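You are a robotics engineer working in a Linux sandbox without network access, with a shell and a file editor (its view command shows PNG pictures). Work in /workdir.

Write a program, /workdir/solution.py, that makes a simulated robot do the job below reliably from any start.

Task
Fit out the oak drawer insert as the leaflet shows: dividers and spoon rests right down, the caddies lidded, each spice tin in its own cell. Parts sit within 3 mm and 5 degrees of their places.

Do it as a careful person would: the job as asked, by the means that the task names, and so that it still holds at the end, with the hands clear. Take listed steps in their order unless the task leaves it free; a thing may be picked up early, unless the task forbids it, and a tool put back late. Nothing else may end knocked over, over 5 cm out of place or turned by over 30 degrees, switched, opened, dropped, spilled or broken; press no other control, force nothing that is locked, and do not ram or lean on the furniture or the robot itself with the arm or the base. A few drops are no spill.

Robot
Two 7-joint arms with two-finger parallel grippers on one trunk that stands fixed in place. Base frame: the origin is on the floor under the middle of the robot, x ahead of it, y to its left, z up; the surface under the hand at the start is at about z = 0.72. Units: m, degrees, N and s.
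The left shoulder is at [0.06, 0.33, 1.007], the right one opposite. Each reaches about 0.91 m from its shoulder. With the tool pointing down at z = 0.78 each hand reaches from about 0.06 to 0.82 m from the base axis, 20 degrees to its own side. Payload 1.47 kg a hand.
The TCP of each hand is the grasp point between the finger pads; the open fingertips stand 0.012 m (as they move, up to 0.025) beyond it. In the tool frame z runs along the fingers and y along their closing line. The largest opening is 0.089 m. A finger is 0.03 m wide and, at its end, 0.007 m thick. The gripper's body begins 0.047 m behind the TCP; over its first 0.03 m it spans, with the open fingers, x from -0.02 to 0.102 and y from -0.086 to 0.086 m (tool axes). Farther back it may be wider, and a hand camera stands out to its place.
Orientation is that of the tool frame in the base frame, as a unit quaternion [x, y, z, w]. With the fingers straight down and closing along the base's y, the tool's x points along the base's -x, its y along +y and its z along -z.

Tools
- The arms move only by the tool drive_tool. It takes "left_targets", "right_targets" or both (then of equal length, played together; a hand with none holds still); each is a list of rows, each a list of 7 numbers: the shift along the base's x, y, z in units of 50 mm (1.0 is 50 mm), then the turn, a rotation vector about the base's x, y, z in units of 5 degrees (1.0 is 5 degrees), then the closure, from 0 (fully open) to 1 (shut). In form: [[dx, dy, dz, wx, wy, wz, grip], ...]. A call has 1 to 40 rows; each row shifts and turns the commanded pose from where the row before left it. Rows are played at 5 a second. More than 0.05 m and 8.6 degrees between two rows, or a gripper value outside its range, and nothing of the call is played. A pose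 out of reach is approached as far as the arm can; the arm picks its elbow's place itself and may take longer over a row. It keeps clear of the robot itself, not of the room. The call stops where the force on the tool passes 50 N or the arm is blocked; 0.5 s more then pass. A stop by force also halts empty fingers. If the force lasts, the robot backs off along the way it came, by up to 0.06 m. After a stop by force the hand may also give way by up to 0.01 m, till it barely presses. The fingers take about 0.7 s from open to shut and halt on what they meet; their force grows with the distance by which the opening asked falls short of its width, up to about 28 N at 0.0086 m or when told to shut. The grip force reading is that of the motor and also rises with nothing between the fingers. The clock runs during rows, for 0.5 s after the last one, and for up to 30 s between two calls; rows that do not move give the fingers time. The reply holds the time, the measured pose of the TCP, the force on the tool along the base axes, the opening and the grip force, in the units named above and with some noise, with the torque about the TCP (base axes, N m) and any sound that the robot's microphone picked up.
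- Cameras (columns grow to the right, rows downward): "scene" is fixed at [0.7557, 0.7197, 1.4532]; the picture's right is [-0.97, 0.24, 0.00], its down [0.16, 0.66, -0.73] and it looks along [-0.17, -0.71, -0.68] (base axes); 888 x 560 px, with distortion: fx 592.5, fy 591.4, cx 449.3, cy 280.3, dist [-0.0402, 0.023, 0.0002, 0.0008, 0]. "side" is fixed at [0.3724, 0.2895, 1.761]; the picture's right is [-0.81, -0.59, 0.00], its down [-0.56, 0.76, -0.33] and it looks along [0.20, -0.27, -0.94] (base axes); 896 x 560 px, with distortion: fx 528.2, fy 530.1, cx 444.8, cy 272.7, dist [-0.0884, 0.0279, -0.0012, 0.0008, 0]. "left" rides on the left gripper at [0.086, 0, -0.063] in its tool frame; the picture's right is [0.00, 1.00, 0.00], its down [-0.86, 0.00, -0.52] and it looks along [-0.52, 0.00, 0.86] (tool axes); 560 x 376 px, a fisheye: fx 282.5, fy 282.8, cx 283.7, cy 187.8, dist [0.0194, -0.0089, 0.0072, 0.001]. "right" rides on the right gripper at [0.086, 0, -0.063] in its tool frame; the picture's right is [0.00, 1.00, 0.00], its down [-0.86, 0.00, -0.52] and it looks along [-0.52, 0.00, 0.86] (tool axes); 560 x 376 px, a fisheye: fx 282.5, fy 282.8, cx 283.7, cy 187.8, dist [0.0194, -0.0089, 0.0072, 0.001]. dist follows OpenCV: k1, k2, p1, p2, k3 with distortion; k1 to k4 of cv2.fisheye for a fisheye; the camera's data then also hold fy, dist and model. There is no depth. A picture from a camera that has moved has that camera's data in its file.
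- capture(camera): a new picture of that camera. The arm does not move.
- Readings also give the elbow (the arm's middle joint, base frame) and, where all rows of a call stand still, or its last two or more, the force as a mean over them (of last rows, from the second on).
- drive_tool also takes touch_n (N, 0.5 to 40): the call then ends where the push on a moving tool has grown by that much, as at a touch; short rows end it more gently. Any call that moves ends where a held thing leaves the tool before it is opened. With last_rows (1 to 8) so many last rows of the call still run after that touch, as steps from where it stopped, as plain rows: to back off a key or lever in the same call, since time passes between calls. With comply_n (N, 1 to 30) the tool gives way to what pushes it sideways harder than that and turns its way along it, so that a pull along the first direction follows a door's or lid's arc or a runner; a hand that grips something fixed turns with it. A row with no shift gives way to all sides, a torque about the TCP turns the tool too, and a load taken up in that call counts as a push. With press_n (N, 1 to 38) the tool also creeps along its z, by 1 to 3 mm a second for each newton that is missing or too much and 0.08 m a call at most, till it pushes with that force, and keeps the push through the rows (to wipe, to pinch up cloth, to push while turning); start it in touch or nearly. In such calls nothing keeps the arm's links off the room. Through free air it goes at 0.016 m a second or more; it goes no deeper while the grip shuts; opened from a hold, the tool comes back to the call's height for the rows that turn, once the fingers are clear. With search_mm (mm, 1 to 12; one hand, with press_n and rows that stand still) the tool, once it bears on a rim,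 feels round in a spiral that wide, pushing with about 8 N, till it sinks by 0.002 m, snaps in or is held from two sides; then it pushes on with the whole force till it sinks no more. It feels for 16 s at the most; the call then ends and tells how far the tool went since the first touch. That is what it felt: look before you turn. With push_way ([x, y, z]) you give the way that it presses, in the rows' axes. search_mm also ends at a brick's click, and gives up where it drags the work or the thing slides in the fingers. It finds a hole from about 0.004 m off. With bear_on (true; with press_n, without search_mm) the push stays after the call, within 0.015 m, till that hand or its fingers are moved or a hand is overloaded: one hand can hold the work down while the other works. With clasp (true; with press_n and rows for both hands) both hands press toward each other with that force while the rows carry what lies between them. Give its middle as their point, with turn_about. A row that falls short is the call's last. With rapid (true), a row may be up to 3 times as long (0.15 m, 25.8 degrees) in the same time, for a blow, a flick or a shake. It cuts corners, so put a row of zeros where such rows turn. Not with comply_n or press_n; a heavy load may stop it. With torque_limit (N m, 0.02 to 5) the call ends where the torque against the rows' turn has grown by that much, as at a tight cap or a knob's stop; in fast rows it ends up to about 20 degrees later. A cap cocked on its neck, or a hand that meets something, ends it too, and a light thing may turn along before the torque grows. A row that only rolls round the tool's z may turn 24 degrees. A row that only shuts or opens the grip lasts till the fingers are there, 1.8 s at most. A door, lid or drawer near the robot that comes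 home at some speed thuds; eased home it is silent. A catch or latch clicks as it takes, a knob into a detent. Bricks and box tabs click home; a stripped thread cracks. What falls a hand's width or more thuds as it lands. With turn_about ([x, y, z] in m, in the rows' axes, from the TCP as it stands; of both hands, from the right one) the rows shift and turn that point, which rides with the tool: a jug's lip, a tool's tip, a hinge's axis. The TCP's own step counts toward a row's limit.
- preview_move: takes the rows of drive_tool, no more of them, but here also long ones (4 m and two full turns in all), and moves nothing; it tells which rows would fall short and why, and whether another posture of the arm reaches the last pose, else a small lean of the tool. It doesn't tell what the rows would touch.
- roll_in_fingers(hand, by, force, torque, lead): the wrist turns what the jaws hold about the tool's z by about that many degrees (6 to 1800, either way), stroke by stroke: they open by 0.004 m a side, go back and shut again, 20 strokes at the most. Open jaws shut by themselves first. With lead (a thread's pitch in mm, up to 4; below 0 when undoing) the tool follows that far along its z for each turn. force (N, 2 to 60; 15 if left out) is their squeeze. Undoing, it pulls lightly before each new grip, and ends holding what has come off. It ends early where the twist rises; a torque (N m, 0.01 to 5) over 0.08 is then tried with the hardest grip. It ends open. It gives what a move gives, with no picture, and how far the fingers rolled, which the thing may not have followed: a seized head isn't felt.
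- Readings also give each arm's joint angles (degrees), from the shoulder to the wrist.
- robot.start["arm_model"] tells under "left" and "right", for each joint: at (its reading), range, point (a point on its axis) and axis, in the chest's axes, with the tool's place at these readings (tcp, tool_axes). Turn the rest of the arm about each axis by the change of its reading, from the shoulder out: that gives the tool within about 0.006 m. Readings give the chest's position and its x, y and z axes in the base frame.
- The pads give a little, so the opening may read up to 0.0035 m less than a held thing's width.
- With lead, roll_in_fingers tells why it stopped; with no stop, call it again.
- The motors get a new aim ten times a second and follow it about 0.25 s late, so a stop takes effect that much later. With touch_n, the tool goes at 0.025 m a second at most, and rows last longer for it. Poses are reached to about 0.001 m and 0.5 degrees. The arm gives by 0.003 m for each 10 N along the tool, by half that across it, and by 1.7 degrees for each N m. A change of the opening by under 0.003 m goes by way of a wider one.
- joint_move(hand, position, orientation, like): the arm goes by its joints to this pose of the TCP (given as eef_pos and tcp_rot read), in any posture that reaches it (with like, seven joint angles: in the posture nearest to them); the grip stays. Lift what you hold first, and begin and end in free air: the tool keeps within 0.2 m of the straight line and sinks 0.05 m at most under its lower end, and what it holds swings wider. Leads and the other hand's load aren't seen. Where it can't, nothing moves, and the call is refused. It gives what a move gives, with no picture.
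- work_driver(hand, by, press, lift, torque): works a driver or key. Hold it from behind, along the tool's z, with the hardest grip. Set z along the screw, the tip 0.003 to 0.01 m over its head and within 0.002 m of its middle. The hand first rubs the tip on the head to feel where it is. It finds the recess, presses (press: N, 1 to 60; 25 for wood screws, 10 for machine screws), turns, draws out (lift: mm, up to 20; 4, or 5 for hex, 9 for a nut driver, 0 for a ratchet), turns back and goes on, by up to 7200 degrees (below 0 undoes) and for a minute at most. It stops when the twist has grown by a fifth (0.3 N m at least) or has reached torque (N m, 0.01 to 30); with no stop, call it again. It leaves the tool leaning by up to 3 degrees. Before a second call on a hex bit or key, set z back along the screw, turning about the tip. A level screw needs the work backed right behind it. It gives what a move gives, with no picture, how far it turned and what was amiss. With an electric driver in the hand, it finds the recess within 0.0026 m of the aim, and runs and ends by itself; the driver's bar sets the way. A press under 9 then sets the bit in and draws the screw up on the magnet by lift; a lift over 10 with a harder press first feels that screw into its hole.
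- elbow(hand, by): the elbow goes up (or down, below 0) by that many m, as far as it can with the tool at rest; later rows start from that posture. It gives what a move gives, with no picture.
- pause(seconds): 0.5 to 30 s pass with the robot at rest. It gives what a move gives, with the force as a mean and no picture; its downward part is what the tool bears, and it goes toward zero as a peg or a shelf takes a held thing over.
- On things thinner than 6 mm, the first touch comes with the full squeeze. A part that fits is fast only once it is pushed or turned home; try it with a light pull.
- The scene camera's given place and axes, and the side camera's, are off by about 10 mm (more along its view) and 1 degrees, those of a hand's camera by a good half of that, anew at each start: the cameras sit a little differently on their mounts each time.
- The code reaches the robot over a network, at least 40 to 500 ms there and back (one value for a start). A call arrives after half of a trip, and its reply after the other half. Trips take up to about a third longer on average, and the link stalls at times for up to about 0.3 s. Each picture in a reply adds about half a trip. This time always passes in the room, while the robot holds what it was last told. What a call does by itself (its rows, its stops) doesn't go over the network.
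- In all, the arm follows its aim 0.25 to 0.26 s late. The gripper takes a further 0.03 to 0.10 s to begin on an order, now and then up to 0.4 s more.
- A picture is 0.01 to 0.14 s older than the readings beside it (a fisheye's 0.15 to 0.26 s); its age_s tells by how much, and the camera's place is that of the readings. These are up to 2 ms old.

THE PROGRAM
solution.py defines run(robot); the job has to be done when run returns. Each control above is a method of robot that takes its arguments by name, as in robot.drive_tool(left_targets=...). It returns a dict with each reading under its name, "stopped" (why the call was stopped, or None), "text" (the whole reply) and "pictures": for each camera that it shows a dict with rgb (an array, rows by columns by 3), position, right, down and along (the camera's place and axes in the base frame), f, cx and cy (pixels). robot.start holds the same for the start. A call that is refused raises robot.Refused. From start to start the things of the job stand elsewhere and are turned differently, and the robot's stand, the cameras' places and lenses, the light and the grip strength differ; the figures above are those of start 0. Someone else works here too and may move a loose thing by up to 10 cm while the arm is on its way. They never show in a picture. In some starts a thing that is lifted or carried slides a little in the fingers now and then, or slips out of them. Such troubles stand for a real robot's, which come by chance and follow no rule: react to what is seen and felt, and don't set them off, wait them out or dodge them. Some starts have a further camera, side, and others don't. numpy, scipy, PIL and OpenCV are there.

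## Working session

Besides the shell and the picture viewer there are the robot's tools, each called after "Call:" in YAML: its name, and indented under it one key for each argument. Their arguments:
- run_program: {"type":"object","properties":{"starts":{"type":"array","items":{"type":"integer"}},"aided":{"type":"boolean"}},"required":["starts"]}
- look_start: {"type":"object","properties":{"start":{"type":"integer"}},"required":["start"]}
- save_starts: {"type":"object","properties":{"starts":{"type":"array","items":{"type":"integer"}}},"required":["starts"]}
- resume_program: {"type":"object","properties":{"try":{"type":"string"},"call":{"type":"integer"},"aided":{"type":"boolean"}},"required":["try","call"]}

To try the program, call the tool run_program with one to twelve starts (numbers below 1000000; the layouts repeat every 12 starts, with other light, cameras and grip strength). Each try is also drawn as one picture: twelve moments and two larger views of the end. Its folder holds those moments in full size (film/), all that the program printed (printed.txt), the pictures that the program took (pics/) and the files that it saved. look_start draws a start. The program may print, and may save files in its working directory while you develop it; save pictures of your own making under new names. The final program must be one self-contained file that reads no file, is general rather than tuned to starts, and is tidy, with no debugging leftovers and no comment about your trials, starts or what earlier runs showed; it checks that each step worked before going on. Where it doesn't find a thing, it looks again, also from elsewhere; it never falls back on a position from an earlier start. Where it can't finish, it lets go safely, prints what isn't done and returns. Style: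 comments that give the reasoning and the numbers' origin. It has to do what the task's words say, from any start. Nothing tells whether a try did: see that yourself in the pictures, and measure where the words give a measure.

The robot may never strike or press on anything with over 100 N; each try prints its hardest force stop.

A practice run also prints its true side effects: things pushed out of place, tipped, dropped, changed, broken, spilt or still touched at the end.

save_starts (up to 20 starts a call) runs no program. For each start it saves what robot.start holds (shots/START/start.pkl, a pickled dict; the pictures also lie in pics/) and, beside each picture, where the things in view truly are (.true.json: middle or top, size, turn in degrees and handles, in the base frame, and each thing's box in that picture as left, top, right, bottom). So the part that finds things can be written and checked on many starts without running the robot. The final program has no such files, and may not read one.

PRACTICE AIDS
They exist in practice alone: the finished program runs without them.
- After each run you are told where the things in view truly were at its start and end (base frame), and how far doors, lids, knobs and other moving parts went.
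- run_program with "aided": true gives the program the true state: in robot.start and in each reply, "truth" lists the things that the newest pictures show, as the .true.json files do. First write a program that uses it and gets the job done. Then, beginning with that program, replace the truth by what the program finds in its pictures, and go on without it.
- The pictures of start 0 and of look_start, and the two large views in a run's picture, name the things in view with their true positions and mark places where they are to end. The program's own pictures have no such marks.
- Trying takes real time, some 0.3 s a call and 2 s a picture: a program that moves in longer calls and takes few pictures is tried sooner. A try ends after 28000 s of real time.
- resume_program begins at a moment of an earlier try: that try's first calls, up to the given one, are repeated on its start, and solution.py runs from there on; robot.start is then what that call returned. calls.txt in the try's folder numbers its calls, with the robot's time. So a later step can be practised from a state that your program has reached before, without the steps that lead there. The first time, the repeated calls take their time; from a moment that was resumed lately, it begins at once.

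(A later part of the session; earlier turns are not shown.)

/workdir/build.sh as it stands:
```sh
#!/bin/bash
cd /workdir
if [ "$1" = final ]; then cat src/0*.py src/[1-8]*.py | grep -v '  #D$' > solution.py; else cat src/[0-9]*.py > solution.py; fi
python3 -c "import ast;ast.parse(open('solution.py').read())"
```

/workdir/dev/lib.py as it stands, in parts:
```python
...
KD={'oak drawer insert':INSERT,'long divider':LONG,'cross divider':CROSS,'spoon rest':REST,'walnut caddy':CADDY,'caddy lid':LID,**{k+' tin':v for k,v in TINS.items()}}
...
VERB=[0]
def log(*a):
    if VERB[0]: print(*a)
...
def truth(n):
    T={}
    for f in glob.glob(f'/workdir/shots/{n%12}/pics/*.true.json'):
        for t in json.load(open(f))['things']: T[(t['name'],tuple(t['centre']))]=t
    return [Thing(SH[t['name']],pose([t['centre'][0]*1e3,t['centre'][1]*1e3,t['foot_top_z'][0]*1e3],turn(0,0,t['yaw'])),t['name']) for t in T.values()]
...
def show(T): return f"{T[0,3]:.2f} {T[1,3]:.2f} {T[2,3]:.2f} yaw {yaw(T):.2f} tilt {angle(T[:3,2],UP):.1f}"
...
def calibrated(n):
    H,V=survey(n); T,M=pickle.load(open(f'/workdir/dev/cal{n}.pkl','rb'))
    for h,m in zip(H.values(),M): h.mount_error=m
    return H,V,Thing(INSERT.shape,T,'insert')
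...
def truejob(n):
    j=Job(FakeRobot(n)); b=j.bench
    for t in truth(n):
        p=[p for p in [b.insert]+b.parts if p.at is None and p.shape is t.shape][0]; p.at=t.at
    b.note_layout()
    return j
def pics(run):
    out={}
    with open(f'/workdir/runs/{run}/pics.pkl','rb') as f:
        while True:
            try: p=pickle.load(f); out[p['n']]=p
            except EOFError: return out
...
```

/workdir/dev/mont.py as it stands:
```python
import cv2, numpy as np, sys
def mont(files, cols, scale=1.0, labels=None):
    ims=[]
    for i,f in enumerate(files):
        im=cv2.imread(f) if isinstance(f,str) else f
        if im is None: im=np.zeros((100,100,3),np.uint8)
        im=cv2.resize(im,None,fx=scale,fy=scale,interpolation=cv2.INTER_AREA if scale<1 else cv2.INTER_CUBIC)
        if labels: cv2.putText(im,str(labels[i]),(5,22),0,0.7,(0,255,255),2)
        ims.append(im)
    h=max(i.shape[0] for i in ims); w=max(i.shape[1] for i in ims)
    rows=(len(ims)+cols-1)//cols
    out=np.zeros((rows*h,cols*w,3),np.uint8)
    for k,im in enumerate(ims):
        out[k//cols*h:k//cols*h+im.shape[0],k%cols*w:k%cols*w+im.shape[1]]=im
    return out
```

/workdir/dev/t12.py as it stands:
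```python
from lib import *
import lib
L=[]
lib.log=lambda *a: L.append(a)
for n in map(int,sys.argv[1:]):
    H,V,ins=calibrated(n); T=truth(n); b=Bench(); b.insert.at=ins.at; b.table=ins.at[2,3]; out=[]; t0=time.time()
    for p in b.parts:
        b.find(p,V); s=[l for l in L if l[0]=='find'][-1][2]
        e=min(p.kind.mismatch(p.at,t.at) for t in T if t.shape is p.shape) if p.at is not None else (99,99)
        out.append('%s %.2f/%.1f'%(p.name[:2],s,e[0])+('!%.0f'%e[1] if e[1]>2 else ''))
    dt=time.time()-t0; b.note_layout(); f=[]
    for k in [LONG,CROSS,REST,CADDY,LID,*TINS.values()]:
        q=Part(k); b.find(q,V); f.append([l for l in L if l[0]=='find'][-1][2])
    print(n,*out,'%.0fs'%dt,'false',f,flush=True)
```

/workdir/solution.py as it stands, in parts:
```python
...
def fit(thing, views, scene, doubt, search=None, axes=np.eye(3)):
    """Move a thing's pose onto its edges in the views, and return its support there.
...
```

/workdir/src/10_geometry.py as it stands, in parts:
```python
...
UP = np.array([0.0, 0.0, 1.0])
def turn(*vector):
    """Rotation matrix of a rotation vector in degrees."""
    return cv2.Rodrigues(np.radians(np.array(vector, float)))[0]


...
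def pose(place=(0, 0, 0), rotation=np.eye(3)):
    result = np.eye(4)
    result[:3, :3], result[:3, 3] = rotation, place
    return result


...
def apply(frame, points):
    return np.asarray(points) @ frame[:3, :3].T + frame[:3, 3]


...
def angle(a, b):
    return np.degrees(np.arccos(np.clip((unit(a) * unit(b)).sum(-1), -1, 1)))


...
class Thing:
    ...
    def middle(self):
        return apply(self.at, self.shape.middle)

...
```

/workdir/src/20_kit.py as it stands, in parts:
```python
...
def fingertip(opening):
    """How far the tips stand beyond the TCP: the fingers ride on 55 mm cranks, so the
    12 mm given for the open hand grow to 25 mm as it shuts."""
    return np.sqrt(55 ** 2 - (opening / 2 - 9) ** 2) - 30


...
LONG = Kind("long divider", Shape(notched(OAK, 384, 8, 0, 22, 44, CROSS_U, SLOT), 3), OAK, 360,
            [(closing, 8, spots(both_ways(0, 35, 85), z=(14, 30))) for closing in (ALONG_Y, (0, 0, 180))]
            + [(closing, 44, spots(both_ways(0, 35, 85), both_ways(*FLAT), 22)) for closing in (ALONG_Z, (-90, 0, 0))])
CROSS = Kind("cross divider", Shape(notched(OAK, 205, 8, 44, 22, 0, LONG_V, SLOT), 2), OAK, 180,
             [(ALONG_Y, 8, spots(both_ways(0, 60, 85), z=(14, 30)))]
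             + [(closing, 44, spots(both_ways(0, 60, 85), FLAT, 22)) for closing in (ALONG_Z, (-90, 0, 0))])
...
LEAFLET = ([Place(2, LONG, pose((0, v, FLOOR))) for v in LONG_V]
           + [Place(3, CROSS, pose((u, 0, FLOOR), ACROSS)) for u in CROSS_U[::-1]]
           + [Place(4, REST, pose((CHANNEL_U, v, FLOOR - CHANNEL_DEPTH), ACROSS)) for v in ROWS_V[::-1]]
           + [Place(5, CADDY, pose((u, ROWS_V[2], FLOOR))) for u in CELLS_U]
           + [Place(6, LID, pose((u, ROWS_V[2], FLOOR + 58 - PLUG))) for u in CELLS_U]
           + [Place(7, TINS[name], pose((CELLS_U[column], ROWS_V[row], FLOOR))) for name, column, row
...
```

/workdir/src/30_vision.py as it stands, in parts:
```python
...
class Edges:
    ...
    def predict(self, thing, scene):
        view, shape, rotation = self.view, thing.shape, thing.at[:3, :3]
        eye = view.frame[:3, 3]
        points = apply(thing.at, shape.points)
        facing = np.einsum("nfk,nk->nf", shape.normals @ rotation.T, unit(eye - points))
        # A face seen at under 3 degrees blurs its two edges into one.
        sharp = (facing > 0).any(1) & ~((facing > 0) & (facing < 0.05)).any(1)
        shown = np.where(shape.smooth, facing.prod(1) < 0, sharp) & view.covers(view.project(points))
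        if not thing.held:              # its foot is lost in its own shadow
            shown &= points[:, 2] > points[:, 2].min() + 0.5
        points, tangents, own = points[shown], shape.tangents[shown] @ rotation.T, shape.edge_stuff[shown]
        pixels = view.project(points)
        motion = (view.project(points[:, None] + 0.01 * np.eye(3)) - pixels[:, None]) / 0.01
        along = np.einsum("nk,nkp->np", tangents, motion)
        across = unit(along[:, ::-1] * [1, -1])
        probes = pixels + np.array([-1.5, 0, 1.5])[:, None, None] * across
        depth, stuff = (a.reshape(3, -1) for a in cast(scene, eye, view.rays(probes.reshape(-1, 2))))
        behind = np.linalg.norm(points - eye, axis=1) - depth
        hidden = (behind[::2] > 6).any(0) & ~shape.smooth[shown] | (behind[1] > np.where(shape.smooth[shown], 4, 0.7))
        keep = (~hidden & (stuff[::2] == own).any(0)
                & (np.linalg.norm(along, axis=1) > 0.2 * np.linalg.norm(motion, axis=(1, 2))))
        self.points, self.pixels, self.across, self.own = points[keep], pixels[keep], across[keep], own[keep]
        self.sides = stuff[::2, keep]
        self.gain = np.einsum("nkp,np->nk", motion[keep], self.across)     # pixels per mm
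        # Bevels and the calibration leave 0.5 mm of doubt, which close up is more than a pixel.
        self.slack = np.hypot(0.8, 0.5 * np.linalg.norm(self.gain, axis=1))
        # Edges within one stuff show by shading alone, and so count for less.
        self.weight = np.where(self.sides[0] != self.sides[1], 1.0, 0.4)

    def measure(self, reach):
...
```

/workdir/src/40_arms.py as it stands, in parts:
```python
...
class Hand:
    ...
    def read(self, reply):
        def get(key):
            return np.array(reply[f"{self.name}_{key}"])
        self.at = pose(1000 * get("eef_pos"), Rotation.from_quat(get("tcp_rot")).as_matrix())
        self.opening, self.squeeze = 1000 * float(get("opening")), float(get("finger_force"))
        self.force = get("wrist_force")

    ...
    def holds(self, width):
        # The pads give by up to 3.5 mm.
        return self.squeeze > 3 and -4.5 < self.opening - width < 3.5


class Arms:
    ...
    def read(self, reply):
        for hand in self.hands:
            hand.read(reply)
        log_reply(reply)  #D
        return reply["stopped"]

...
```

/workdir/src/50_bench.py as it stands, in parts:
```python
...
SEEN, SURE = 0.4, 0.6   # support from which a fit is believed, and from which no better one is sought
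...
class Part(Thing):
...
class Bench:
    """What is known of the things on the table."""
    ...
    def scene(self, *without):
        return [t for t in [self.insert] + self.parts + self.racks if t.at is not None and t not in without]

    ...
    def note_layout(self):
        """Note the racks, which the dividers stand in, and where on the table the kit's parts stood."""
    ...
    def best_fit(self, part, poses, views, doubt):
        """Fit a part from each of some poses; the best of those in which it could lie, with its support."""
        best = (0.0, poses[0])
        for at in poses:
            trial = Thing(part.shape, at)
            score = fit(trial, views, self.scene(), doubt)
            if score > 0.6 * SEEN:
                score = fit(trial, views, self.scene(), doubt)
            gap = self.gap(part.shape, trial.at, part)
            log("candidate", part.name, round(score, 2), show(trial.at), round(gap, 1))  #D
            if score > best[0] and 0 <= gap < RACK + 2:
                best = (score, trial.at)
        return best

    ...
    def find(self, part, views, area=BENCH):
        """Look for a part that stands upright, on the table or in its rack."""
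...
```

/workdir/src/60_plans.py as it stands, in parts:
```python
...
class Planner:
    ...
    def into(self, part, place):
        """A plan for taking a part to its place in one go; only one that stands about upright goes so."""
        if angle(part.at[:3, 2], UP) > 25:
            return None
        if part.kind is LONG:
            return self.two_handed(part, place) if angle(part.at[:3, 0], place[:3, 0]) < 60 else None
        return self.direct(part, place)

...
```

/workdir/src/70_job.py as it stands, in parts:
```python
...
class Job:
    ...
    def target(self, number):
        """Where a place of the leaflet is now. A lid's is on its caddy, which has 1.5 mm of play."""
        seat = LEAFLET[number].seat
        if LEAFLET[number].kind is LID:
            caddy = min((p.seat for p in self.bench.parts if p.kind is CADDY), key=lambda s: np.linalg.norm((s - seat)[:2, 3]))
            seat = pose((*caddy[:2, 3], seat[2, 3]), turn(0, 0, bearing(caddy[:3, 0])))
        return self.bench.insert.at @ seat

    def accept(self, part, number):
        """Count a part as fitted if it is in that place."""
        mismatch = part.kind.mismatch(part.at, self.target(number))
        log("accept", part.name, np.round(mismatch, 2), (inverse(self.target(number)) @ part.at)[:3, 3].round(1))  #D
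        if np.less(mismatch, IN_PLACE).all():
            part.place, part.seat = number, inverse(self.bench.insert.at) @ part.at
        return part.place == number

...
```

```bash
cd /workdir && python3 - <<'E'
s=open('src/30_vision.py').read()
s=s.replace('''        # Bevels and the calibration leave 0.5 mm of doubt, which close up is more than a pixel.
        self.slack = np.hypot(0.8, 0.5 * np.linalg.norm(self.gain, axis=1))
        # Edges within one stuff show by shading alone, and so count for less.
        self.weight = np.where(self.sides[0] != self.sides[1], 1.0, 0.4)
''','''        scale = np.linalg.norm(self.gain, axis=1)
        # Bevels and the calibration leave 0.5 mm of doubt, which close up is more than a pixel.
        self.slack = np.hypot(0.8, 0.5 * scale)
        # Edges within one stuff show by shading alone, and far ones run together: both count for less.
        self.weight = np.where(self.sides[0] != self.sides[1], 1.0, 0.4) * np.minimum(scale / 1.2, 1) ** 2
''')
open('src/30_vision.py','w').write(s)
E
cd dev; (python3 t12.py 0 1 2 3 4 5 > /tmp/a 2>&1 & python3 t12.py 6 7 8 9 10 11 > /tmp/b 2>&1; wait; cat /tmp/a /tmp/b)
cat > t6.py <<'E'
from lib import *
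for n in map(int,sys.argv[1:]):
    j=truejob(n); b=j.bench; out=[]
    for i,(step,kind,seat) in enumerate(LEAFLET):
        part=min([p for p in b.parts if p.kind is kind and p.place is None],key=lambda p: np.linalg.norm(p.middle[:2] - (300, 0)))
        t0=time.time(); pl=j.planner.into(part,j.target(i)); dt=time.time()-t0
        if pl is None: out.append(kind.name[:4]+' NONE'); part.at=j.target(i)
        else:
            h=list(pl.holds)[-1]; t=part.at@pl.holds[h]
            out.append('%s %s%.0f w%.0f t%.0f z%.0f%s %.0fs'%(kind.name[:2],h.name[0],pl.cost,pl.width,angle(t[:3,2],-UP),kind.shape.high[2]-apply(pl.holds[h],[0,0,fingertip(pl.width)])[2],' x%.0f'%np.hypot(*apply(pl.holds[h],[0,0,fingertip(pl.width)-8])[:2]) if kind is not LONG and np.hypot(*apply(pl.holds[h],[0,0,fingertip(pl.width)-8])[:2])>1 else '',dt)); part.at=pl.place
        j.accept(part,i)
    print(n,'|'.join(out).replace(' 0s',''),flush=True)
E
(python3 t6.py 0 1 2 3 4 5 > /tmp/a 2>&1 & python3 t6.py 6 7 8 9 10 11 > /tmp/b 2>&1; wait; cat /tmp/a /tmp/b)
```

```text
0 lo 0.65/0.9 lo 0.67/0.9 cr 0.55/0.8 cr 0.65/0.8 sp 0.79/0.8 sp 0.66/0.5 sp 0.33/99.0!99 ca 0.82/0.7 ca 0.72/0.6 li 0.73/0.8 li 0.70/0.9 pe 0.83/1.1 pa 0.69/0.6 th 0.69/0.9 cu 0.63/0.9 18s false [0.33, 0.46, 0.33, 0.0, 0.0, 0.0, 0.0, 0.03, 0.0]
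1 lo 0.66/0.6 lo 0.63/0.6 cr 0.56/0.6 cr 0.59/0.5 sp 0.71/0.8 sp 0.58/0.9 sp 0.54/1.3 ca 0.75/1.1 ca 0.72/1.0 li 0.68/1.2 li 0.61/1.0 pe 0.74/1.2 pa 0.58/0.7 th 0.63/1.0 cu 0.58/0.8 18s false [0.1, 0.17, 0.0, 0.0, 0.05, 0.0, 0.0, 0.03, 0.12]
2 lo 0.75/1.3 lo 0.66/1.1 cr 0.58/0.5 cr 0.62/0.6 sp 0.76/1.1 sp 0.72/1.5 sp 0.53/1.5 ca 0.68/1.3 ca 0.73/0.9 li 0.62/1.2 li 0.52/0.4 pe 0.74/1.7 pa 0.55/0.4 th 0.69/1.1 cu 0.56/1.0 17s false [0.18, 0.19, 0.08, 0.0, 0.06, 0.0, 0.0, 0.01, 0.14]
3 lo 0.60/0.7 lo 0.58/0.7 cr 0.63/0.9 cr 0.63/0.9 sp 0.81/0.9 sp 0.76/0.8 sp 0.69/1.0 ca 0.74/1.4 ca 0.67/1.5 li 0.60/1.1 li 0.59/1.3 pe 0.77/0.9 pa 0.61/1.7 th 0.58/1.9 cu 0.61/1.5 17s false [0.08, 0.12, 0.0, 0.0, 0.05, 0.0, 0.0, 0.0, 0.0]
4 lo 0.81/0.5 lo 0.69/0.5 cr 0.63/0.7 cr 0.66/0.7 sp 0.82/1.0 sp 0.79/0.6 sp 0.75/0.7 ca 0.82/0.5 ca 0.81/0.6 li 0.76/0.6 li 0.74/0.5 pe 0.82/0.9 pa 0.75/0.2 th 0.68/0.7 cu 0.73/0.9 19s false [0.37, 0.5, 0.05, 0.0, 0.09, 0.0, 0.06, 0.04, 0.17]
5 lo 0.71/0.7 lo 0.65/0.8 cr 0.65/0.5 cr 0.64/0.5 sp 0.84/1.4 sp 0.81/0.9 sp 0.78/0.8 ca 0.78/0.6 ca 0.75/0.7 li 0.74/0.6 li 0.72/0.6 pe 0.78/1.2 pa 0.73/1.2 th 0.69/0.8 cu 0.71/1.2 18s false [0.11, 0.16, 0.0, 0.0, 0.11, 0.0, 0.05, 0.01, 0.0]
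6 lo 0.70/0.5 lo 0.66/0.6 cr 0.56/1.2 cr 0.57/1.2 sp 0.78/0.2 sp 0.62/0.3 sp 0.32/99.0!99 ca 0.74/0.7 ca 0.74/0.9 li 0.66/0.6 li 0.63/0.9 pe 0.79/1.1 pa 0.58/0.8 th 0.66/0.3 cu 0.62/0.2 18s false [0.07, 0.44, 0.54, 0.0, 0.02, 0.0, 0.0, 0.0, 0.11]
7 lo 0.61/0.8 lo 0.62/0.5 cr 0.64/0.4 cr 0.64/0.4 sp 0.81/1.0 sp 0.78/0.9 sp 0.78/0.5 ca 0.66/1.6 ca 0.66/1.5 li 0.61/1.0 li 0.58/1.3 pe 0.70/1.6 pa 0.68/1.1 th 0.57/1.6 cu 0.67/1.1 18s false [0.15, 0.17, 0.03, 0.0, 0.08, 0.0, 0.02, 0.02, 0.08]
8 lo 0.71/0.6 lo 0.68/0.5 cr 0.62/0.4 cr 0.68/0.5 sp 0.72/0.4 sp 0.70/0.5 sp 0.70/0.4 ca 0.80/1.4 ca 0.78/0.7 li 0.78/1.1 li 0.68/0.8 pe 0.82/1.3 pa 0.67/1.2 th 0.64/0.9 cu 0.71/0.8 17s false [0.0, 0.15, 0.01, 0.0, 0.08, 0.0, 0.0, 0.03, 0.07]
9 lo 0.66/0.7 lo 0.60/0.5 cr 0.60/0.6 cr 0.67/0.5 sp 0.82/1.2 sp 0.81/1.1 sp 0.81/1.2 ca 0.75/0.7 ca 0.67/1.1 li 0.62/0.3 li 0.58/1.3 pe 0.78/1.0 pa 0.66/0.9 th 0.72/0.6 cu 0.73/1.0 17s false [0.15, 0.14, 0.11, 0.0, 0.03, 0.0, 0.02, 0.0, 0.0]
10 lo 0.75/1.0 lo 0.68/1.1 cr 0.67/0.6 cr 0.69/0.7 sp 0.79/0.4 sp 0.72/0.8 sp 0.77/0.3 ca 0.75/1.3 ca 0.80/0.9 li 0.73/1.7 li 0.68/0.9 pe 0.83/1.5 pa 0.73/1.1 th 0.77/1.1 cu 0.79/1.1 17s false [0.07, 0.14, 0.04, 0.02, 0.08, 0.0, 0.04, 0.04, 0.14]
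11 lo 0.79/1.0 lo 0.72/1.0 cr 0.64/0.9 cr 0.68/0.8 sp 0.82/0.4 sp 0.78/0.6 sp 0.71/0.7 ca 0.74/0.9 ca 0.73/1.2 li 0.69/1.2 li 0.68/1.3 pe 0.79/0.8 pa 0.66/1.8 th 0.63/0.8 cu 0.66/1.4 19s false [0.13, 0.47, 0.07, 0.0, 0.07, 0.0, 0.02, 0.05, 0.14]
0 lo r18 w8 t15 z19|lo r31 w8 t20 z19|cr l6 w8 t0 z22 2s|cr l6 w8 t0 z22|sp l7 w20 t0 z30 2s|sp l6 w20 t0 z30 1s|sp l8 w20 t22 z23|ca r11 w58 t0 z10 1s|ca r11 w58 t0 z10|li r11 w16 t15 z7 1s|li r11 w16 t8 z10|pe r9 w56 t0 z13 2s|pa r13 w56 t15 z9 2s|th r9 w56 t0 z13 2s|cu r9 w56 t0 z13 2s
1 lo r15 w8 t15 z19|lo r31 w8 t20 z19|cr l6 w8 t0 z22|cr l6 w8 t0 z22|sp l6 w20 t0 z30 1s|sp l7 w20 t0 z30 1s|sp l7 w20 t0 z30 1s|ca r10 w58 t0 z10|ca r11 w58 t0 z10|li r11 w16 t15 z7|li r11 w16 t8 z10|pe r9 w56 t0 z13 2s|pa r13 w56 t15 z9 2s|th r9 w56 t0 z13 1s|cu r9 w56 t0 z13 2s
2 lo r15 w8 t15 z19|lo r31 w8 t20 z19|cr l6 w8 t0 z22|cr l6 w8 t0 z22|sp l6 w20 t0 z30 1s|sp l6 w20 t0 z30 1s|sp l6 w20 t0 z30 1s|ca r11 w58 t8 z8|ca r11 w58 t0 z10|li r11 w16 t15 z7|li r11 w16 t8 z10|pe r9 w56 t0 z13 2s|pa r13 w56 t15 z9 1s|th r9 w56 t0 z13 1s|cu r9 w56 t0 z13 2s
3 lo r15 w8 t15 z19|lo r31 w8 t20 z19|cr l7 w8 t15 z22|cr l6 w8 t0 z22|sp l7 w20 t0 z30 1s|sp l6 w20 t0 z30 1s|sp l7 w20 t8 z30 1s|ca r10 w58 t0 z10|ca r12 w58 t0 z10|li r11 w16 t15 z7|li r11 w16 t8 z10|pe r9 w56 t0 z13 2s|pa r14 w56 t15 z9 1s|th r9 w56 t0 z13 1s|cu r9 w56 t0 z13 2s
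4 lo r15 w8 t15 z19|lo r31 w8 t20 z19|cr l6 w8 t0 z22|cr l6 w8 t0 z22|sp l6 w20 t0 z30 1s|sp l7 w20 t0 z30 1s|sp l6 w20 t0 z30 1s|ca r10 w58 t0 z10|ca r12 w58 t0 z10|li r11 w16 t15 z7|li r11 w16 t15 z7|pe r9 w56 t0 z13 2s|pa r13 w56 t15 z9 1s|th r9 w56 t0 z13 1s|cu r9 w56 t0 z13 2s
5 lo r15 w8 t15 z19|lo r31 w8 t20 z19|cr l6 w8 t0 z22|cr l6 w8 t0 z22|sp l6 w20 t0 z30 1s|sp l6 w20 t0 z30 1s|sp l7 w20 t15 z30 1s|ca r10 w58 t0 z10|ca r11 w58 t0 z10|li r11 w16 t15 z7|li r11 w16 t8 z10|pe r9 w56 t0 z13 1s|pa r13 w56 t15 z9 1s|th r9 w56 t0 z13 1s|cu r9 w56 t0 z13 2s
6 lo r16 w8 t15 z19|lo r31 w8 t20 z19|cr l7 w8 t8 z22 2s|cr l6 w8 t0 z22|sp l7 w20 t0 z30 2s|sp l6 w20 t0 z24 1s|sp l6 w20 t0 z30 1s|ca r11 w58 t8 z8 1s|ca r11 w58 t0 z10|li r11 w16 t15 z7 1s|li r11 w16 t15 z7|pe r9 w56 t0 z13 2s|pa r14 w56 t15 z9 2s|th r9 w56 t0 z13 1s|cu r9 w56 t0 z13 2s
7 lo r15 w8 t15 z19|lo r31 w8 t20 z19|cr l6 w8 t8 z22|cr l6 w8 t0 z22|sp l6 w20 t0 z30 1s|sp l7 w20 t0 z30 1s|sp l8 w20 t15 z30|ca r10 w58 t0 z10|ca r11 w58 t0 z10|li r11 w16 t15 z7|li r11 w16 t8 z10|pe r9 w56 t0 z13 1s|pa r13 w56 t15 z9 1s|th r9 w56 t0 z13 1s|cu r9 w56 t0 z13 2s
8 lo r18 w8 t10 z19|lo r31 w8 t20 z19|cr l7 w8 t15 z22|cr l6 w8 t0 z22|sp l7 w20 t8 z30 1s|sp l6 w20 t0 z30 1s|sp l6 w20 t0 z30 1s|ca r11 w58 t8 z8|ca r11 w58 t0 z10|li r11 w16 t15 z7|li r11 w16 t8 z10|pe r9 w56 t0 z13 1s|pa r13 w56 t15 z9 1s|th r9 w56 t0 z13 1s|cu r9 w56 t0 z13 1s
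9 lo r15 w8 t15 z19|lo r31 w8 t20 z19|cr l6 w8 t8 z22|cr l6 w8 t0 z22|sp l7 w20 t0 z30 1s|sp l6 w20 t0 z30 1s|sp l6 w20 t8 z30 1s|ca r10 w58 t0 z10|ca r12 w58 t0 z10|li r11 w16 t15 z7|li r11 w16 t15 z7|pe r9 w56 t0 z13 1s|pa r13 w56 t15 z9 1s|th r9 w56 t0 z13 1s|cu r9 w56 t0 z13 2s
10 lo r15 w8 t15 z19|lo r31 w8 t20 z19|cr l6 w8 t8 z22|cr l6 w8 t0 z22|sp l7 w20 t0 z30 1s|sp l6 w20 t0 z30 1s|sp l9 w20 t22 z23 1s|ca r11 w58 t8 z8|ca r11 w58 t0 z10|li r11 w16 t15 z7|li r11 w16 t15 z7|pe r9 w56 t0 z13 1s|pa r13 w56 t15 z9 1s|th r9 w56 t0 z13 1s|cu r9 w56 t0 z13 2s
11 lo r15 w8 t15 z19|lo r31 w8 t20 z19|cr l7 w8 t8 z22|cr l6 w8 t0 z22|sp l6 w20 t0 z30 1s|sp l6 w20 t0 z30 1s|sp l7 w20 t8 z30 1s|ca r10 w58 t0 z10|ca r12 w58 t8 z8|li r11 w16 t15 z7|li r11 w16 t8 z10|pe r9 w56 t0 z13 2s|pa r14 w56 t15 z9 1s|th r9 w56 t0 z13 1s|cu r9 w56 t0 z13 1s
```

```bash
cd /workdir/dev && python3 - <<'E'
from lib import *
import lib
for n in (0,6,4,11):
    H,V,ins=calibrated(n); T=truth(n); b=Bench(); b.insert.at=ins.at; b.table=ins.at[2,3]
    for i,p in enumerate(b.parts[:7]):
        VERB[0]=(i==6 and n in (0,6)); b.find(p,V)
    b.note_layout(); VERB[0]=0
    q=Part(CROSS); b.find(q,V); print(n,'false cross',q.at is not None and show(q.at), show(ins.at))
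E
```

```text
proposals spoon rest 18
candidate spoon rest 0.29 587.29 394.89 721.81 yaw -1.66 tilt 0.0 1.6
candidate spoon rest 0.33 569.53 395.47 721.68 yaw -1.10 tilt 0.0 1.5
candidate spoon rest 0.16 683.67 -282.76 721.87 yaw 97.30 tilt 0.0 1.7
candidate spoon rest 0.13 623.88 -370.38 719.81 yaw 81.14 tilt 0.0 0
candidate spoon rest 0.13 707.42 -281.09 722.00 yaw 94.46 tilt 0.0 1.8
find spoon rest 0.33 569.53 395.47 721.68 yaw -1.10 tilt 0.0
0 false cross 783.85 -19.73 725.16 yaw 89.71 tilt 0.0 570.94 -0.72 720.20 yaw -103.99 tilt 0.0
proposals spoon rest 18
candidate spoon rest 0.32 568.35 330.09 721.59 yaw 2.28 tilt 0.0 0.9
candidate spoon rest 0.16 686.92 -313.21 721.77 yaw 84.37 tilt 0.0 1.1
candidate spoon rest 0.17 685.50 -267.64 721.47 yaw 85.43 tilt 0.0 0.8
candidate spoon rest 0.18 676.52 -355.57 721.76 yaw 84.87 tilt 0.0 1.1
candidate spoon rest 0.3 550.69 328.39 721.73 yaw 5.90 tilt 0.0 1.0
find spoon rest 0.32 568.35 330.09 721.59 yaw 2.28 tilt 0.0
6 false cross 781.71 -16.45 727.00 yaw 88.85 tilt 0.0 591.12 12.21 720.70 yaw -83.22 tilt 0.0
4 false cross 783.79 -15.26 725.66 yaw 89.81 tilt 0.0 554.68 -5.05 719.96 yaw -104.38 tilt 0.0
11 false cross 781.61 -25.36 727.35 yaw 89.53 tilt 0.0 570.81 -0.59 720.72 yaw -80.80 tilt 0.0
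```

```bash
cd /workdir && python3 - <<'E'
s=open('src/50_bench.py').read()
s=s.replace('''            if score > 0.6 * SEEN:
                score = fit(trial, views, self.scene(), doubt)
''','''            if score > 0.5 * SEEN:      # it may have caught on the wrong one of like edges, such as teeth
                score = fit(trial, views, self.scene(), doubt, (11, 11, 0, 0, 0, 200 / part.shape.size.max()))
''')
open('src/50_bench.py','w').write(s)
E
cd dev; (python3 t12.py 0 1 > /tmp/a 2>&1 & python3 t12.py 6 2 > /tmp/b 2>&1; wait; cat /tmp/a /tmp/b); cd ..; ./build.sh; python3 -m pyflakes solution.py 2>&1 | head
```

```text
0 lo 0.65/0.9 lo 0.67/0.9 cr 0.55/0.8 cr 0.65/0.8 sp 0.79/0.8 sp 0.76/0.5 sp 0.67/0.5 ca 0.82/0.7 ca 0.72/0.6 li 0.73/0.8 li 0.70/0.9 pe 0.83/1.1 pa 0.69/0.6 th 0.69/0.9 cu 0.63/0.9 29s false [0.11, 0.2, 0.02, 0.0, 0.0, 0.0, 0.0, 0.03, 0.0]
1 lo 0.66/0.6 lo 0.63/0.6 cr 0.56/0.6 cr 0.59/0.5 sp 0.71/0.8 sp 0.58/0.9 sp 0.54/1.3 ca 0.75/1.1 ca 0.72/1.0 li 0.68/1.2 li 0.61/1.0 pe 0.74/1.2 pa 0.58/0.7 th 0.63/1.0 cu 0.58/0.8 30s false [0.1, 0.17, 0.0, 0.0, 0.05, 0.0, 0.0, 0.03, 0.12]
6 lo 0.70/0.5 lo 0.66/0.6 cr 0.56/1.2 cr 0.57/1.2 sp 0.78/0.2 sp 0.62/0.3 sp 0.55/0.8 ca 0.74/0.7 ca 0.74/0.9 li 0.66/0.6 li 0.63/0.9 pe 0.79/1.1 pa 0.58/0.8 th 0.66/0.3 cu 0.62/0.2 28s false [0.07, 0.44, 0.07, 0.0, 0.02, 0.0, 0.0, 0.0, 0.11]
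2 lo 0.75/1.3 lo 0.66/1.1 cr 0.58/0.5 cr 0.62/0.6 sp 0.76/1.1 sp 0.72/1.5 sp 0.53/1.5 ca 0.68/1.3 ca 0.73/0.9 li 0.62/1.2 li 0.52/0.4 pe 0.74/1.7 pa 0.55/0.4 th 0.69/1.1 cu 0.56/1.0 29s false [0.18, 0.19, 0.08, 0.0, 0.06, 0.0, 0.0, 0.01, 0.14]
python3.13: No module named pyflakes
```

Call:
run_program:
  starts: [0,8]
  aided: true

```text
start 0: the program ran to its end; ended at 1083 s after 570 calls; force stops 0; side effects: none; picture: runs/012_start0/film.png
truly, at the start (base frame, m): oak drawer insert middle [0.571, -0.001, 0.748], turned -104.0 degrees; long divider middle [0.75, -0.01, 0.747], turned -90.0 degrees; cross divider middle [0.615, 0.29, 0.747], turned 0.0 degrees; long divider middle [0.792, -0.01, 0.747], turned -90.0 degrees; cross divider middle [0.615, 0.246, 0.747], turned 0.0 degrees; spoon rest middle [0.5, 0.394, 0.745], turned 17.0 degrees; spoon rest middle [0.578, 0.396, 0.745], turned -3.0 degrees; spoon rest middle [0.81, 0.336, 0.745], turned 7.0 degrees; pepper tin middle [0.427, -0.318, 0.751], turned -61.0 degrees; paprika tin middle [0.607, -0.272, 0.751], turned -94.0 degrees; thyme tin middle [0.54, -0.347, 0.751], turned -89.0 degrees; curry tin middle [0.52, -0.273, 0.751], turned -92.0 degrees; walnut caddy middle [0.694, -0.278, 0.749], turned -85.0 degrees; caddy lid middle [0.773, -0.291, 0.733], turned -92.0 degrees; walnut caddy middle [0.633, -0.378, 0.749], turned -102.0 degrees; caddy lid middle [0.738, -0.397, 0.733], turned -102.0 degrees
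truly, at the end (base frame, m): oak drawer insert middle [0.571, -0.001, 0.748], turned -104.0 degrees; long divider middle [0.537, 0.007, 0.754], turned -104.0 degrees; cross divider middle [0.557, -0.055, 0.754], turned -14.0 degrees; long divider middle [0.604, -0.01, 0.754], turned -104.0 degrees; cross divider middle [0.541, -0.122, 0.754], turned -14.0 degrees; spoon rest middle [0.662, 0.074, 0.751], turned -14.0 degrees; spoon rest middle [0.595, 0.091, 0.751], turned -14.0 degrees; spoon rest middle [0.528, 0.107, 0.751], turned -14.0 degrees; pepper tin middle [0.551, -0.087, 0.763], turned -61.0 degrees; paprika tin middle [0.533, -0.155, 0.763], turned -96.0 degrees; thyme tin middle [0.483, -0.071, 0.763], turned -85.0 degrees; curry tin middle [0.466, -0.138, 0.763], turned -97.0 degrees; walnut caddy middle [0.617, -0.104, 0.761], turned -104.0 degrees; caddy lid middle [0.617, -0.103, 0.797], turned -104.0 degrees; walnut caddy middle [0.599, -0.173, 0.761], turned -103.0 degrees; caddy lid middle [0.599, -0.172, 0.797], turned -103.0 degrees
All parts are in their places.

start 8: the program ran to its end; ended at 1677 s after 892 calls; force stops 0; side effects: none; picture: runs/012_start8/film.png
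truly, at the start (base frame, m): oak drawer insert middle [0.6, -0.01, 0.748], turned -95.0 degrees; long divider middle [0.75, -0.01, 0.747], turned -90.0 degrees; cross divider middle [0.615, 0.29, 0.747], turned 0.0 degrees; long divider middle [0.792, -0.01, 0.747], turned -90.0 degrees; cross divider middle [0.615, 0.246, 0.747], turned 0.0 degrees; spoon rest middle [0.546, 0.353, 0.745], turned 28.0 degrees; spoon rest middle [0.628, 0.368, 0.745], turned -1.0 degrees; spoon rest middle [0.625, 0.426, 0.745], turned -32.0 degrees; pepper tin middle [0.424, -0.337, 0.751], turned -71.0 degrees; paprika tin middle [0.606, -0.265, 0.751], turned -84.0 degrees; thyme tin middle [0.516, -0.371, 0.751], turned -64.0 degrees; curry tin middle [0.513, -0.285, 0.751], turned -87.0 degrees; walnut caddy middle [0.685, -0.265, 0.749], turned -87.0 degrees; caddy lid middle [0.783, -0.275, 0.733], turned -83.0 degrees; walnut caddy middle [0.61, -0.405, 0.749], turned -62.0 degrees; caddy lid middle [0.762, -0.414, 0.733], turned -91.0 degrees
truly, at the end (base frame, m): oak drawer insert middle [0.6, -0.01, 0.748], turned -95.0 degrees; long divider middle [0.566, -0.007, 0.754], turned -95.0 degrees; cross divider middle [0.595, -0.065, 0.754], turned -5.0 degrees; long divider middle [0.634, -0.013, 0.754], turned -95.0 degrees; cross divider middle [0.589, -0.133, 0.754], turned -5.0 degrees; spoon rest middle [0.677, 0.078, 0.751], turned -4.0 degrees; spoon rest middle [0.608, 0.084, 0.751], turned -6.0 degrees; spoon rest middle [0.54, 0.09, 0.751], turned -5.0 degrees; pepper tin middle [0.591, -0.098, 0.763], turned -82.0 degrees; paprika tin middle [0.586, -0.167, 0.763], turned -83.0 degrees; thyme tin middle [0.523, -0.093, 0.763], turned -56.0 degrees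; curry tin middle [0.515, -0.161, 0.763], turned -82.0 degrees; walnut caddy middle [0.661, -0.106, 0.761], turned -95.0 degrees; caddy lid middle [0.661, -0.106, 0.797], turned -95.0 degrees; walnut caddy middle [0.653, -0.173, 0.761], turned -5.0 degrees; caddy lid middle [0.652, -0.173, 0.797], turned -95.0 degrees
Mishap: the spoon rest isn't seen in its place
Mishap: the spoon rest isn't seen in its place
All parts are in their places.
```

```bash
cd /workdir && cat > lg <<'E'
#!/bin/bash
# lg RUN START [from-pattern] [width] [to-pattern]: condensed log
f=$(ls -d /workdir/runs/$1_start$2)/log.txt
grep -v 'candidate\|truth\|  >\|settle\|proposals' $f | sed -e 's/array(//g; s/])/]/g; s/stopped in row [0-9]* ([a-z]* hand): //; s/the force on the tool changed by as much as was asked; the commanded pose now lies on the row.s line, as far along as the tool got/touch/; s/ cpu[0-9]*//; s/^ *[0-9.]* //; s/  */ /g; s/, / /g; s/\.0\b//g' | sed -n "/${3:-.}/,/${5:-XXXX}/p" | cut -c1-${4:-150}
E
cat > dev/score.py <<'E'
from lib import *
import ast
for d in sorted(sum([glob.glob(f'/workdir/runs/{a}*') for a in sys.argv[1:]],[])):
    try: P=pics(os.path.basename(d))
    except Exception: continue
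    last={}
    T=None
    for p in P.values():
        if p['truth']:
            for t in p['truth']:
                c=np.array(t['centre'])*1e3
                last.setdefault(t['name'],[]).append((c,t['yaw'],t['tilt']))
    if not last: continue
    c,y,_=last['oak drawer insert'][-1]; I=pose([c[0],c[1],720],turn(0,0,y)); out=[]
    for step,kind,seat in LEAFLET:
        name=[k for k,v in KD.items() if v is kind][0]; m=apply(I@seat,kind.shape.middle)
        near=[e for e in last[name] if np.linalg.norm(e[0]-m)<20]
        out.append(kind.name[:2]+(' %.1f'%np.linalg.norm(near[-1][0]-m) if near else ' --'))
    print(os.path.basename(d),*out)
E
cd dev && python3 score.py 012; cd ..; ./lg 012 0 "==== step" | grep -v "confirm insert\|^c[0-9]* plan" | head -120
```

```text
012_start0 lo 0.6 lo 0.8 cr 0.7 cr 0.9 sp 2.4 sp 2.4 sp 2.3 ca 0.9 ca 1.6 li 1.7 li 0.8 pe 1.9 pa 0.4 th 0.6 cu 0.3
012_start8 lo 0.4 lo 0.4 cr 0.6 cr 0.3 sp 2.0 sp 2.0 sp 2.1 ca 0.8 ca 2.1 li 0.9 li 3.1 pe 1.7 pa 0.9 th 0.5 cu 2.6
c92 ==== step 0 long divider
c92 accept long divider [213.22 13.96] [-35.1 210.2 -6.9]
c98 confirm long divider 0.8 [0.17 -0.2 0.05 -0 -0 0.04]
c115 lowered True 2.65 [-0.31 -0.02 1.65 0.3 -0.04 -0.07] [[ 0.4 0.9 -1.5] [-0.4 -1.8 0.1]]
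c116 lowered True 0.63 [0.11 -0.36 -0.1 -0.21 0.05 -0.07] [[0.2 0.3 0.1] [-0.3 -0.5 0.5]]
c123 measure long divider 0.89 [-0.06 -0.24 0.07 0.02 0.16 0.02]
c123 accept long divider [0.26 0.16] [ 0.2 -0. 0.1]
c123 ==== step 1 long divider
c123 accept long divider [187.47 13.98] [-45.5 181.7 -7.1]
c130 confirm long divider 0.69 [-0.04 -0.4 0.06 -0 0 -0.02]
c144 lowered True -0.26 [-0.16 0.21 -0.28 0.02 0.08 0.01] [[-0.2 -1.1 -0.5] [0.1 0.7 2.3]]
c151 measure long divider 0.87 [0.2 0.06 0.11 -0.04 -0.02 -0.16]
c151 accept long divider [0.24 0.16] [-0.1 0.2 0.1]
c151 ==== inspect 2
c170 measure long divider 0.8 [-0.18 -0.25 0.37 0.07 -0.25 0.04]
c170 accept long divider [0.53 0.29] [0.2 0.1 0.5]
c170 measure long divider 0.87 [0.07 -0.2 0.35 0.12 0.01 -0.08]
c170 accept long divider [0.65 0.23] [0.4 0.1 0.4]
c170 ==== step 2 cross divider
c170 accept cross divider [374.89 13.94] [-16.9 374.4 -6.7]
c174 confirm cross divider 0.9 [0.17 -0.19 0.04 -0 0 -0.11]
c187 hand fit 0.64 0.2 [ 0.1 0. 0.1 -0. 0. 0. ]
c191 lowered True 0.48 [0.1 -0.73 0.27 0.01 0.12 -0.06] [[-0.3 -0.7 0.7]]
c196 measure cross divider 0.86 [0.42 -0.46 0.6 0.03 -0.07 -0.06]
c196 accept cross divider [0.86 0.1 ] [ 0.5 -0.3 0.6]
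c196 ==== step 3 cross divider
c196 accept cross divider [349.65 13.94] [-27.9 348.5 -6.7]
c203 confirm cross divider 0.89 [0.38 -0.08 0.02 -0 -0 -0.05]
c216 hand fit 0.62 0.8 [-0.3 -0. -0.6 -0. 0. 0. ]
c220 lowered True 0.06 [-0.7 -0.41 -0.13 -0.07 0.12 -0.07] [[ 0.1 -1.4 -0.2]]
c225 measure cross divider 0.89 [0.16 -0.33 0.84 0.03 -0.05 -0.06]
c225 accept cross divider [0.92 0.09] [ 0.2 -0.3 0.8]
c225 ==== inspect 3
c245 measure cross divider 0.88 [-0.67 0.52 -0.89 -0.2 0.11 0.06]
c245 accept cross divider [0.55 0.18] [-0.5 0.1 -0. ]
c245 measure cross divider 0.87 [-0.48 -0.07 -0.91 -0.36 0.18 0.04]
c245 accept cross divider [0.5 0.34] [ 0.1 -0.5 -0.3]
c245 ==== step 4 spoon rest
c245 accept spoon rest [358.64 30.35] [-233.2 272.4 -7.9]
c249 confirm spoon rest 0.83 [0.05 -0.08 -0.02 0 0 0.12]
c258 hand fit 0.52 2.3 [-2. -0. 0.4 0. -1.2 -0. ]
c262 lowered True -2.43 [-0.48 0.28 -2.45 -0 0.02 -0.28] [[-0.9 -0.1 1.3]]
c267 measure spoon rest 0.7 [1.68 0.32 -0.66 0.11 0.07 -0.22]
c267 accept spoon rest [1.85 0.25] [ 1.6 0.7 -0.7]
c267 ==== step 5 spoon rest
c267 accept spoon rest [305.94 11.49] [-88.4 292.8 -8. ]
c271 confirm spoon rest 0.82 [-0.02 -0.09 -0.05 0 0 0.02]
c279 hand fit 0.56 1.8 [-1.5 -0. 0.5 0. -1. -0. ]
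c283 lowered False -1.59 [0.64 0.1 -1.69 -0.34 0.17 -0.29] [[-1.1 0.8 2.8]]
c288 measure spoon rest 0.62 [0.83 -0.02 0.02 -0.12 1.04 -0.16]
c288 accept spoon rest [1.28 1.06] [0.8 0.2 0. ]
c288 ==== step 6 spoon rest
c288 accept spoon rest [364.77 21.73] [219.2 291.5 -8.4]
c293 confirm spoon rest 0.78 [-0.08 -0.06 -0 0 0 -0.41]
c303 hand fit 0.68 1.8 [-1.1 0. -0.7 -0. -2.1 0. ]
c305 lowered False -2.28 [0.98 0.28 -2.37 -0.16 -0.1 0.18] [[-2.6 -1.4 2.9]]
c310 measure spoon rest 0.66 [0.4 0.45 1.86 -0.07 1.29 0.14]
c310 accept spoon rest [2.14 1.3 ] [0.3 0.5 1.9]
c310 ==== inspect 4
c328 measure spoon rest 0.63 [0.77 0.05 -3.96 0.1 -1.52 -0.18]
c328 accept spoon rest [2.41 0.23] [ 1. 0.8 -2.1]
c328 measure spoon rest 0.65 [0.3 0.33 -2.14 0.08 -1.26 -0.17]
c328 accept spoon rest [2.39 0.4 ] [ 1. 0.6 -2.1]
c328 measure spoon rest 0.66 [-0.93 -0.43 -1.36 -0.45 -0.01 -0.03]
c328 accept spoon rest [2.16 0.43] [ 0.8 0.1 -2. ]
c328 ==== step 7 caddy
c328 accept caddy [189.92 18.55] [149.2 116.9 -11.8]
c332 confirm caddy 0.86 [-0.32 -0.31 -0.21 0 0 -0.07]
c340 hand fit 0.71 1.1 [-0.9 0. 0.5 -0. -0.1 0. ]
c345 lowered True 0.55 [1.24 0.95 0.4 0.21 -0.11 -0.08] [[ 0.5 -0.9 0.2]]
c350 measure caddy 0.78 [0.01 1.32 -0.77 0.36 0.56 -0.48]
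c350 accept caddy [1.41 0.82] [-1.3 -0.3 -0.8]
c350 ==== step 8 caddy
c350 accept caddy [208.85 2.26] [191.6 82.3 -11.8]
c354 confirm caddy 0.92 [0.04 -0.63 -0.49 -0 0 0.13]
c362 hand fit 0.56 1 [-0.6 -0. -0.7 0. 0. -0. ]
c365 lowered True -0.48 [0.27 -1.38 -0.64 -0.27 0.11 0.14] [[-0.2 -0.3 0.4]]
c370 measure caddy 0.82 [-0.57 -0.97 -0.11 0.07 0.21 0.33]
c370 accept caddy [1.11 0.4 ] [ 1.1 -0.3 -0.1]
c370 ==== inspect 5
c387 measure spoon rest 0.46 [-0.73 -1.49 0.88 -1.28 1.36 1.37]
c387 accept spoon rest [1.6 2.15] [ 0.7 -0.9 -1.2]
c387 measure spoon rest 0.55 [-0.56 0.24 0.21 0.1 0.66 0]
c387 accept spoon rest [2.13 0.57] [ 0.4 0.7 -1.9]
c387 measure spoon rest 0.63 [-0.31 0.27 0.13 0.27 0.66 0.74]
c387 accept spoon rest [2.04 0.87] [ 0.4 0.3 -1.9]
c387 measure caddy 0.72 [-0.39 0.03 0.09 -0.05 0.15 -0.19]
c387 accept caddy [1.22 0.39] [ 1.1 -0.7 -0. ]
c387 measure caddy 0.75 [1 -0.32 0.77 -0.24 -0.37 0.45]
c387 accept caddy [1.45 0.22] [-1.2 0.7 -0. ]
c387 ==== step 9 lid
c387 accept lid [251.24 11.41] [ 195.7 -144.1 -63.7]
c393 confirm lid 0.75 [-0.18 -0.03 0.03 0 0 0.06]
c402 hand fit 0.7 1.5 [-1.3 0. 0.4 -0. -0.5 0. ]
c404 lowered True 0.38 [-0.14 -0.17 0.24 -0.11 -0.19 0.27] [[-0.7 0.  0.3]]
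c409 measure lid 0.65 [-0.9 0.46 -0.45 -0.08 0.11 0.47]
c409 accept lid [1.09 0.49] [-1. 0.2 -0.5]
c409 ==== step 10 lid
c409 accept lid [271.33 1.34] [-184.2 -188.8 -63.4]
c413 confirm lid 0.75 [-0.04 -0.07 -0.08 0 -0 0.01]
c422 hand fit 0.68 1.2 [-0.7 0. 0.9 -0. -0.1 -0.1]
c425 lowered True 0.71 [0.31 0.12 0.69 -0.03 0.01 0.26] [[0.6 0.8 1.4]]
c430 measure lid 0.75 [-0.01 0.47 -0.54 0.4 0.19 0.24]
c430 accept lid [0.67 0.51] [ 0.5 0.1 -0.5]
c430 ==== inspect 6
c447 measure spoon rest 0.46 [-0.68 -0.23 0.31 -0.4 0.71 0.74]
c447 accept spoon rest [1.18 3.23] [ 0.1 -1.2 -0.9]
c447 measure spoon rest 0.55 [-0.13 0.03 0.19 -0.07 0.26 0.11]
c447 accept spoon rest [1.97 0.74] [ 0.3 0.7 -1.7]
c447 measure spoon rest 0.65 [-0.19 -0.3 0.38 -0.17 0.26 0.34]
c447 accept spoon rest [1.65 1.31] [ 0.3 -0.1 -1.5]
c447 measure lid 0.71 [0.42 0.2 0.73 0.33 -0.32 -0.05]
c447 accept lid [0.84 0.53] [-0.6 0.5 0.3]
c447 measure lid 0.75 [0.57 -0.14 0.58 -0.11 -0.37 -0.04]
c447 accept lid [0.59 0.4 ] [ 0.5 -0.5 0. ]
c447 ==== step 11 pepper tin
c447 accept pepper tin [260.46 0.03] [252.2 -64. -12.4]
c453 confirm pepper tin 0.81 [-0.06 0.05 0.21 0 0 0.08]
c462 hand fit 0.58 0.3 [ 0.2 -0. -0.1 0. 0.1 0. ]
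c470 lowered True 0.25 [1.13 0.66 0.18 -0.02 0.13 0.15] [[-0.4 0.8 1.2]]
```

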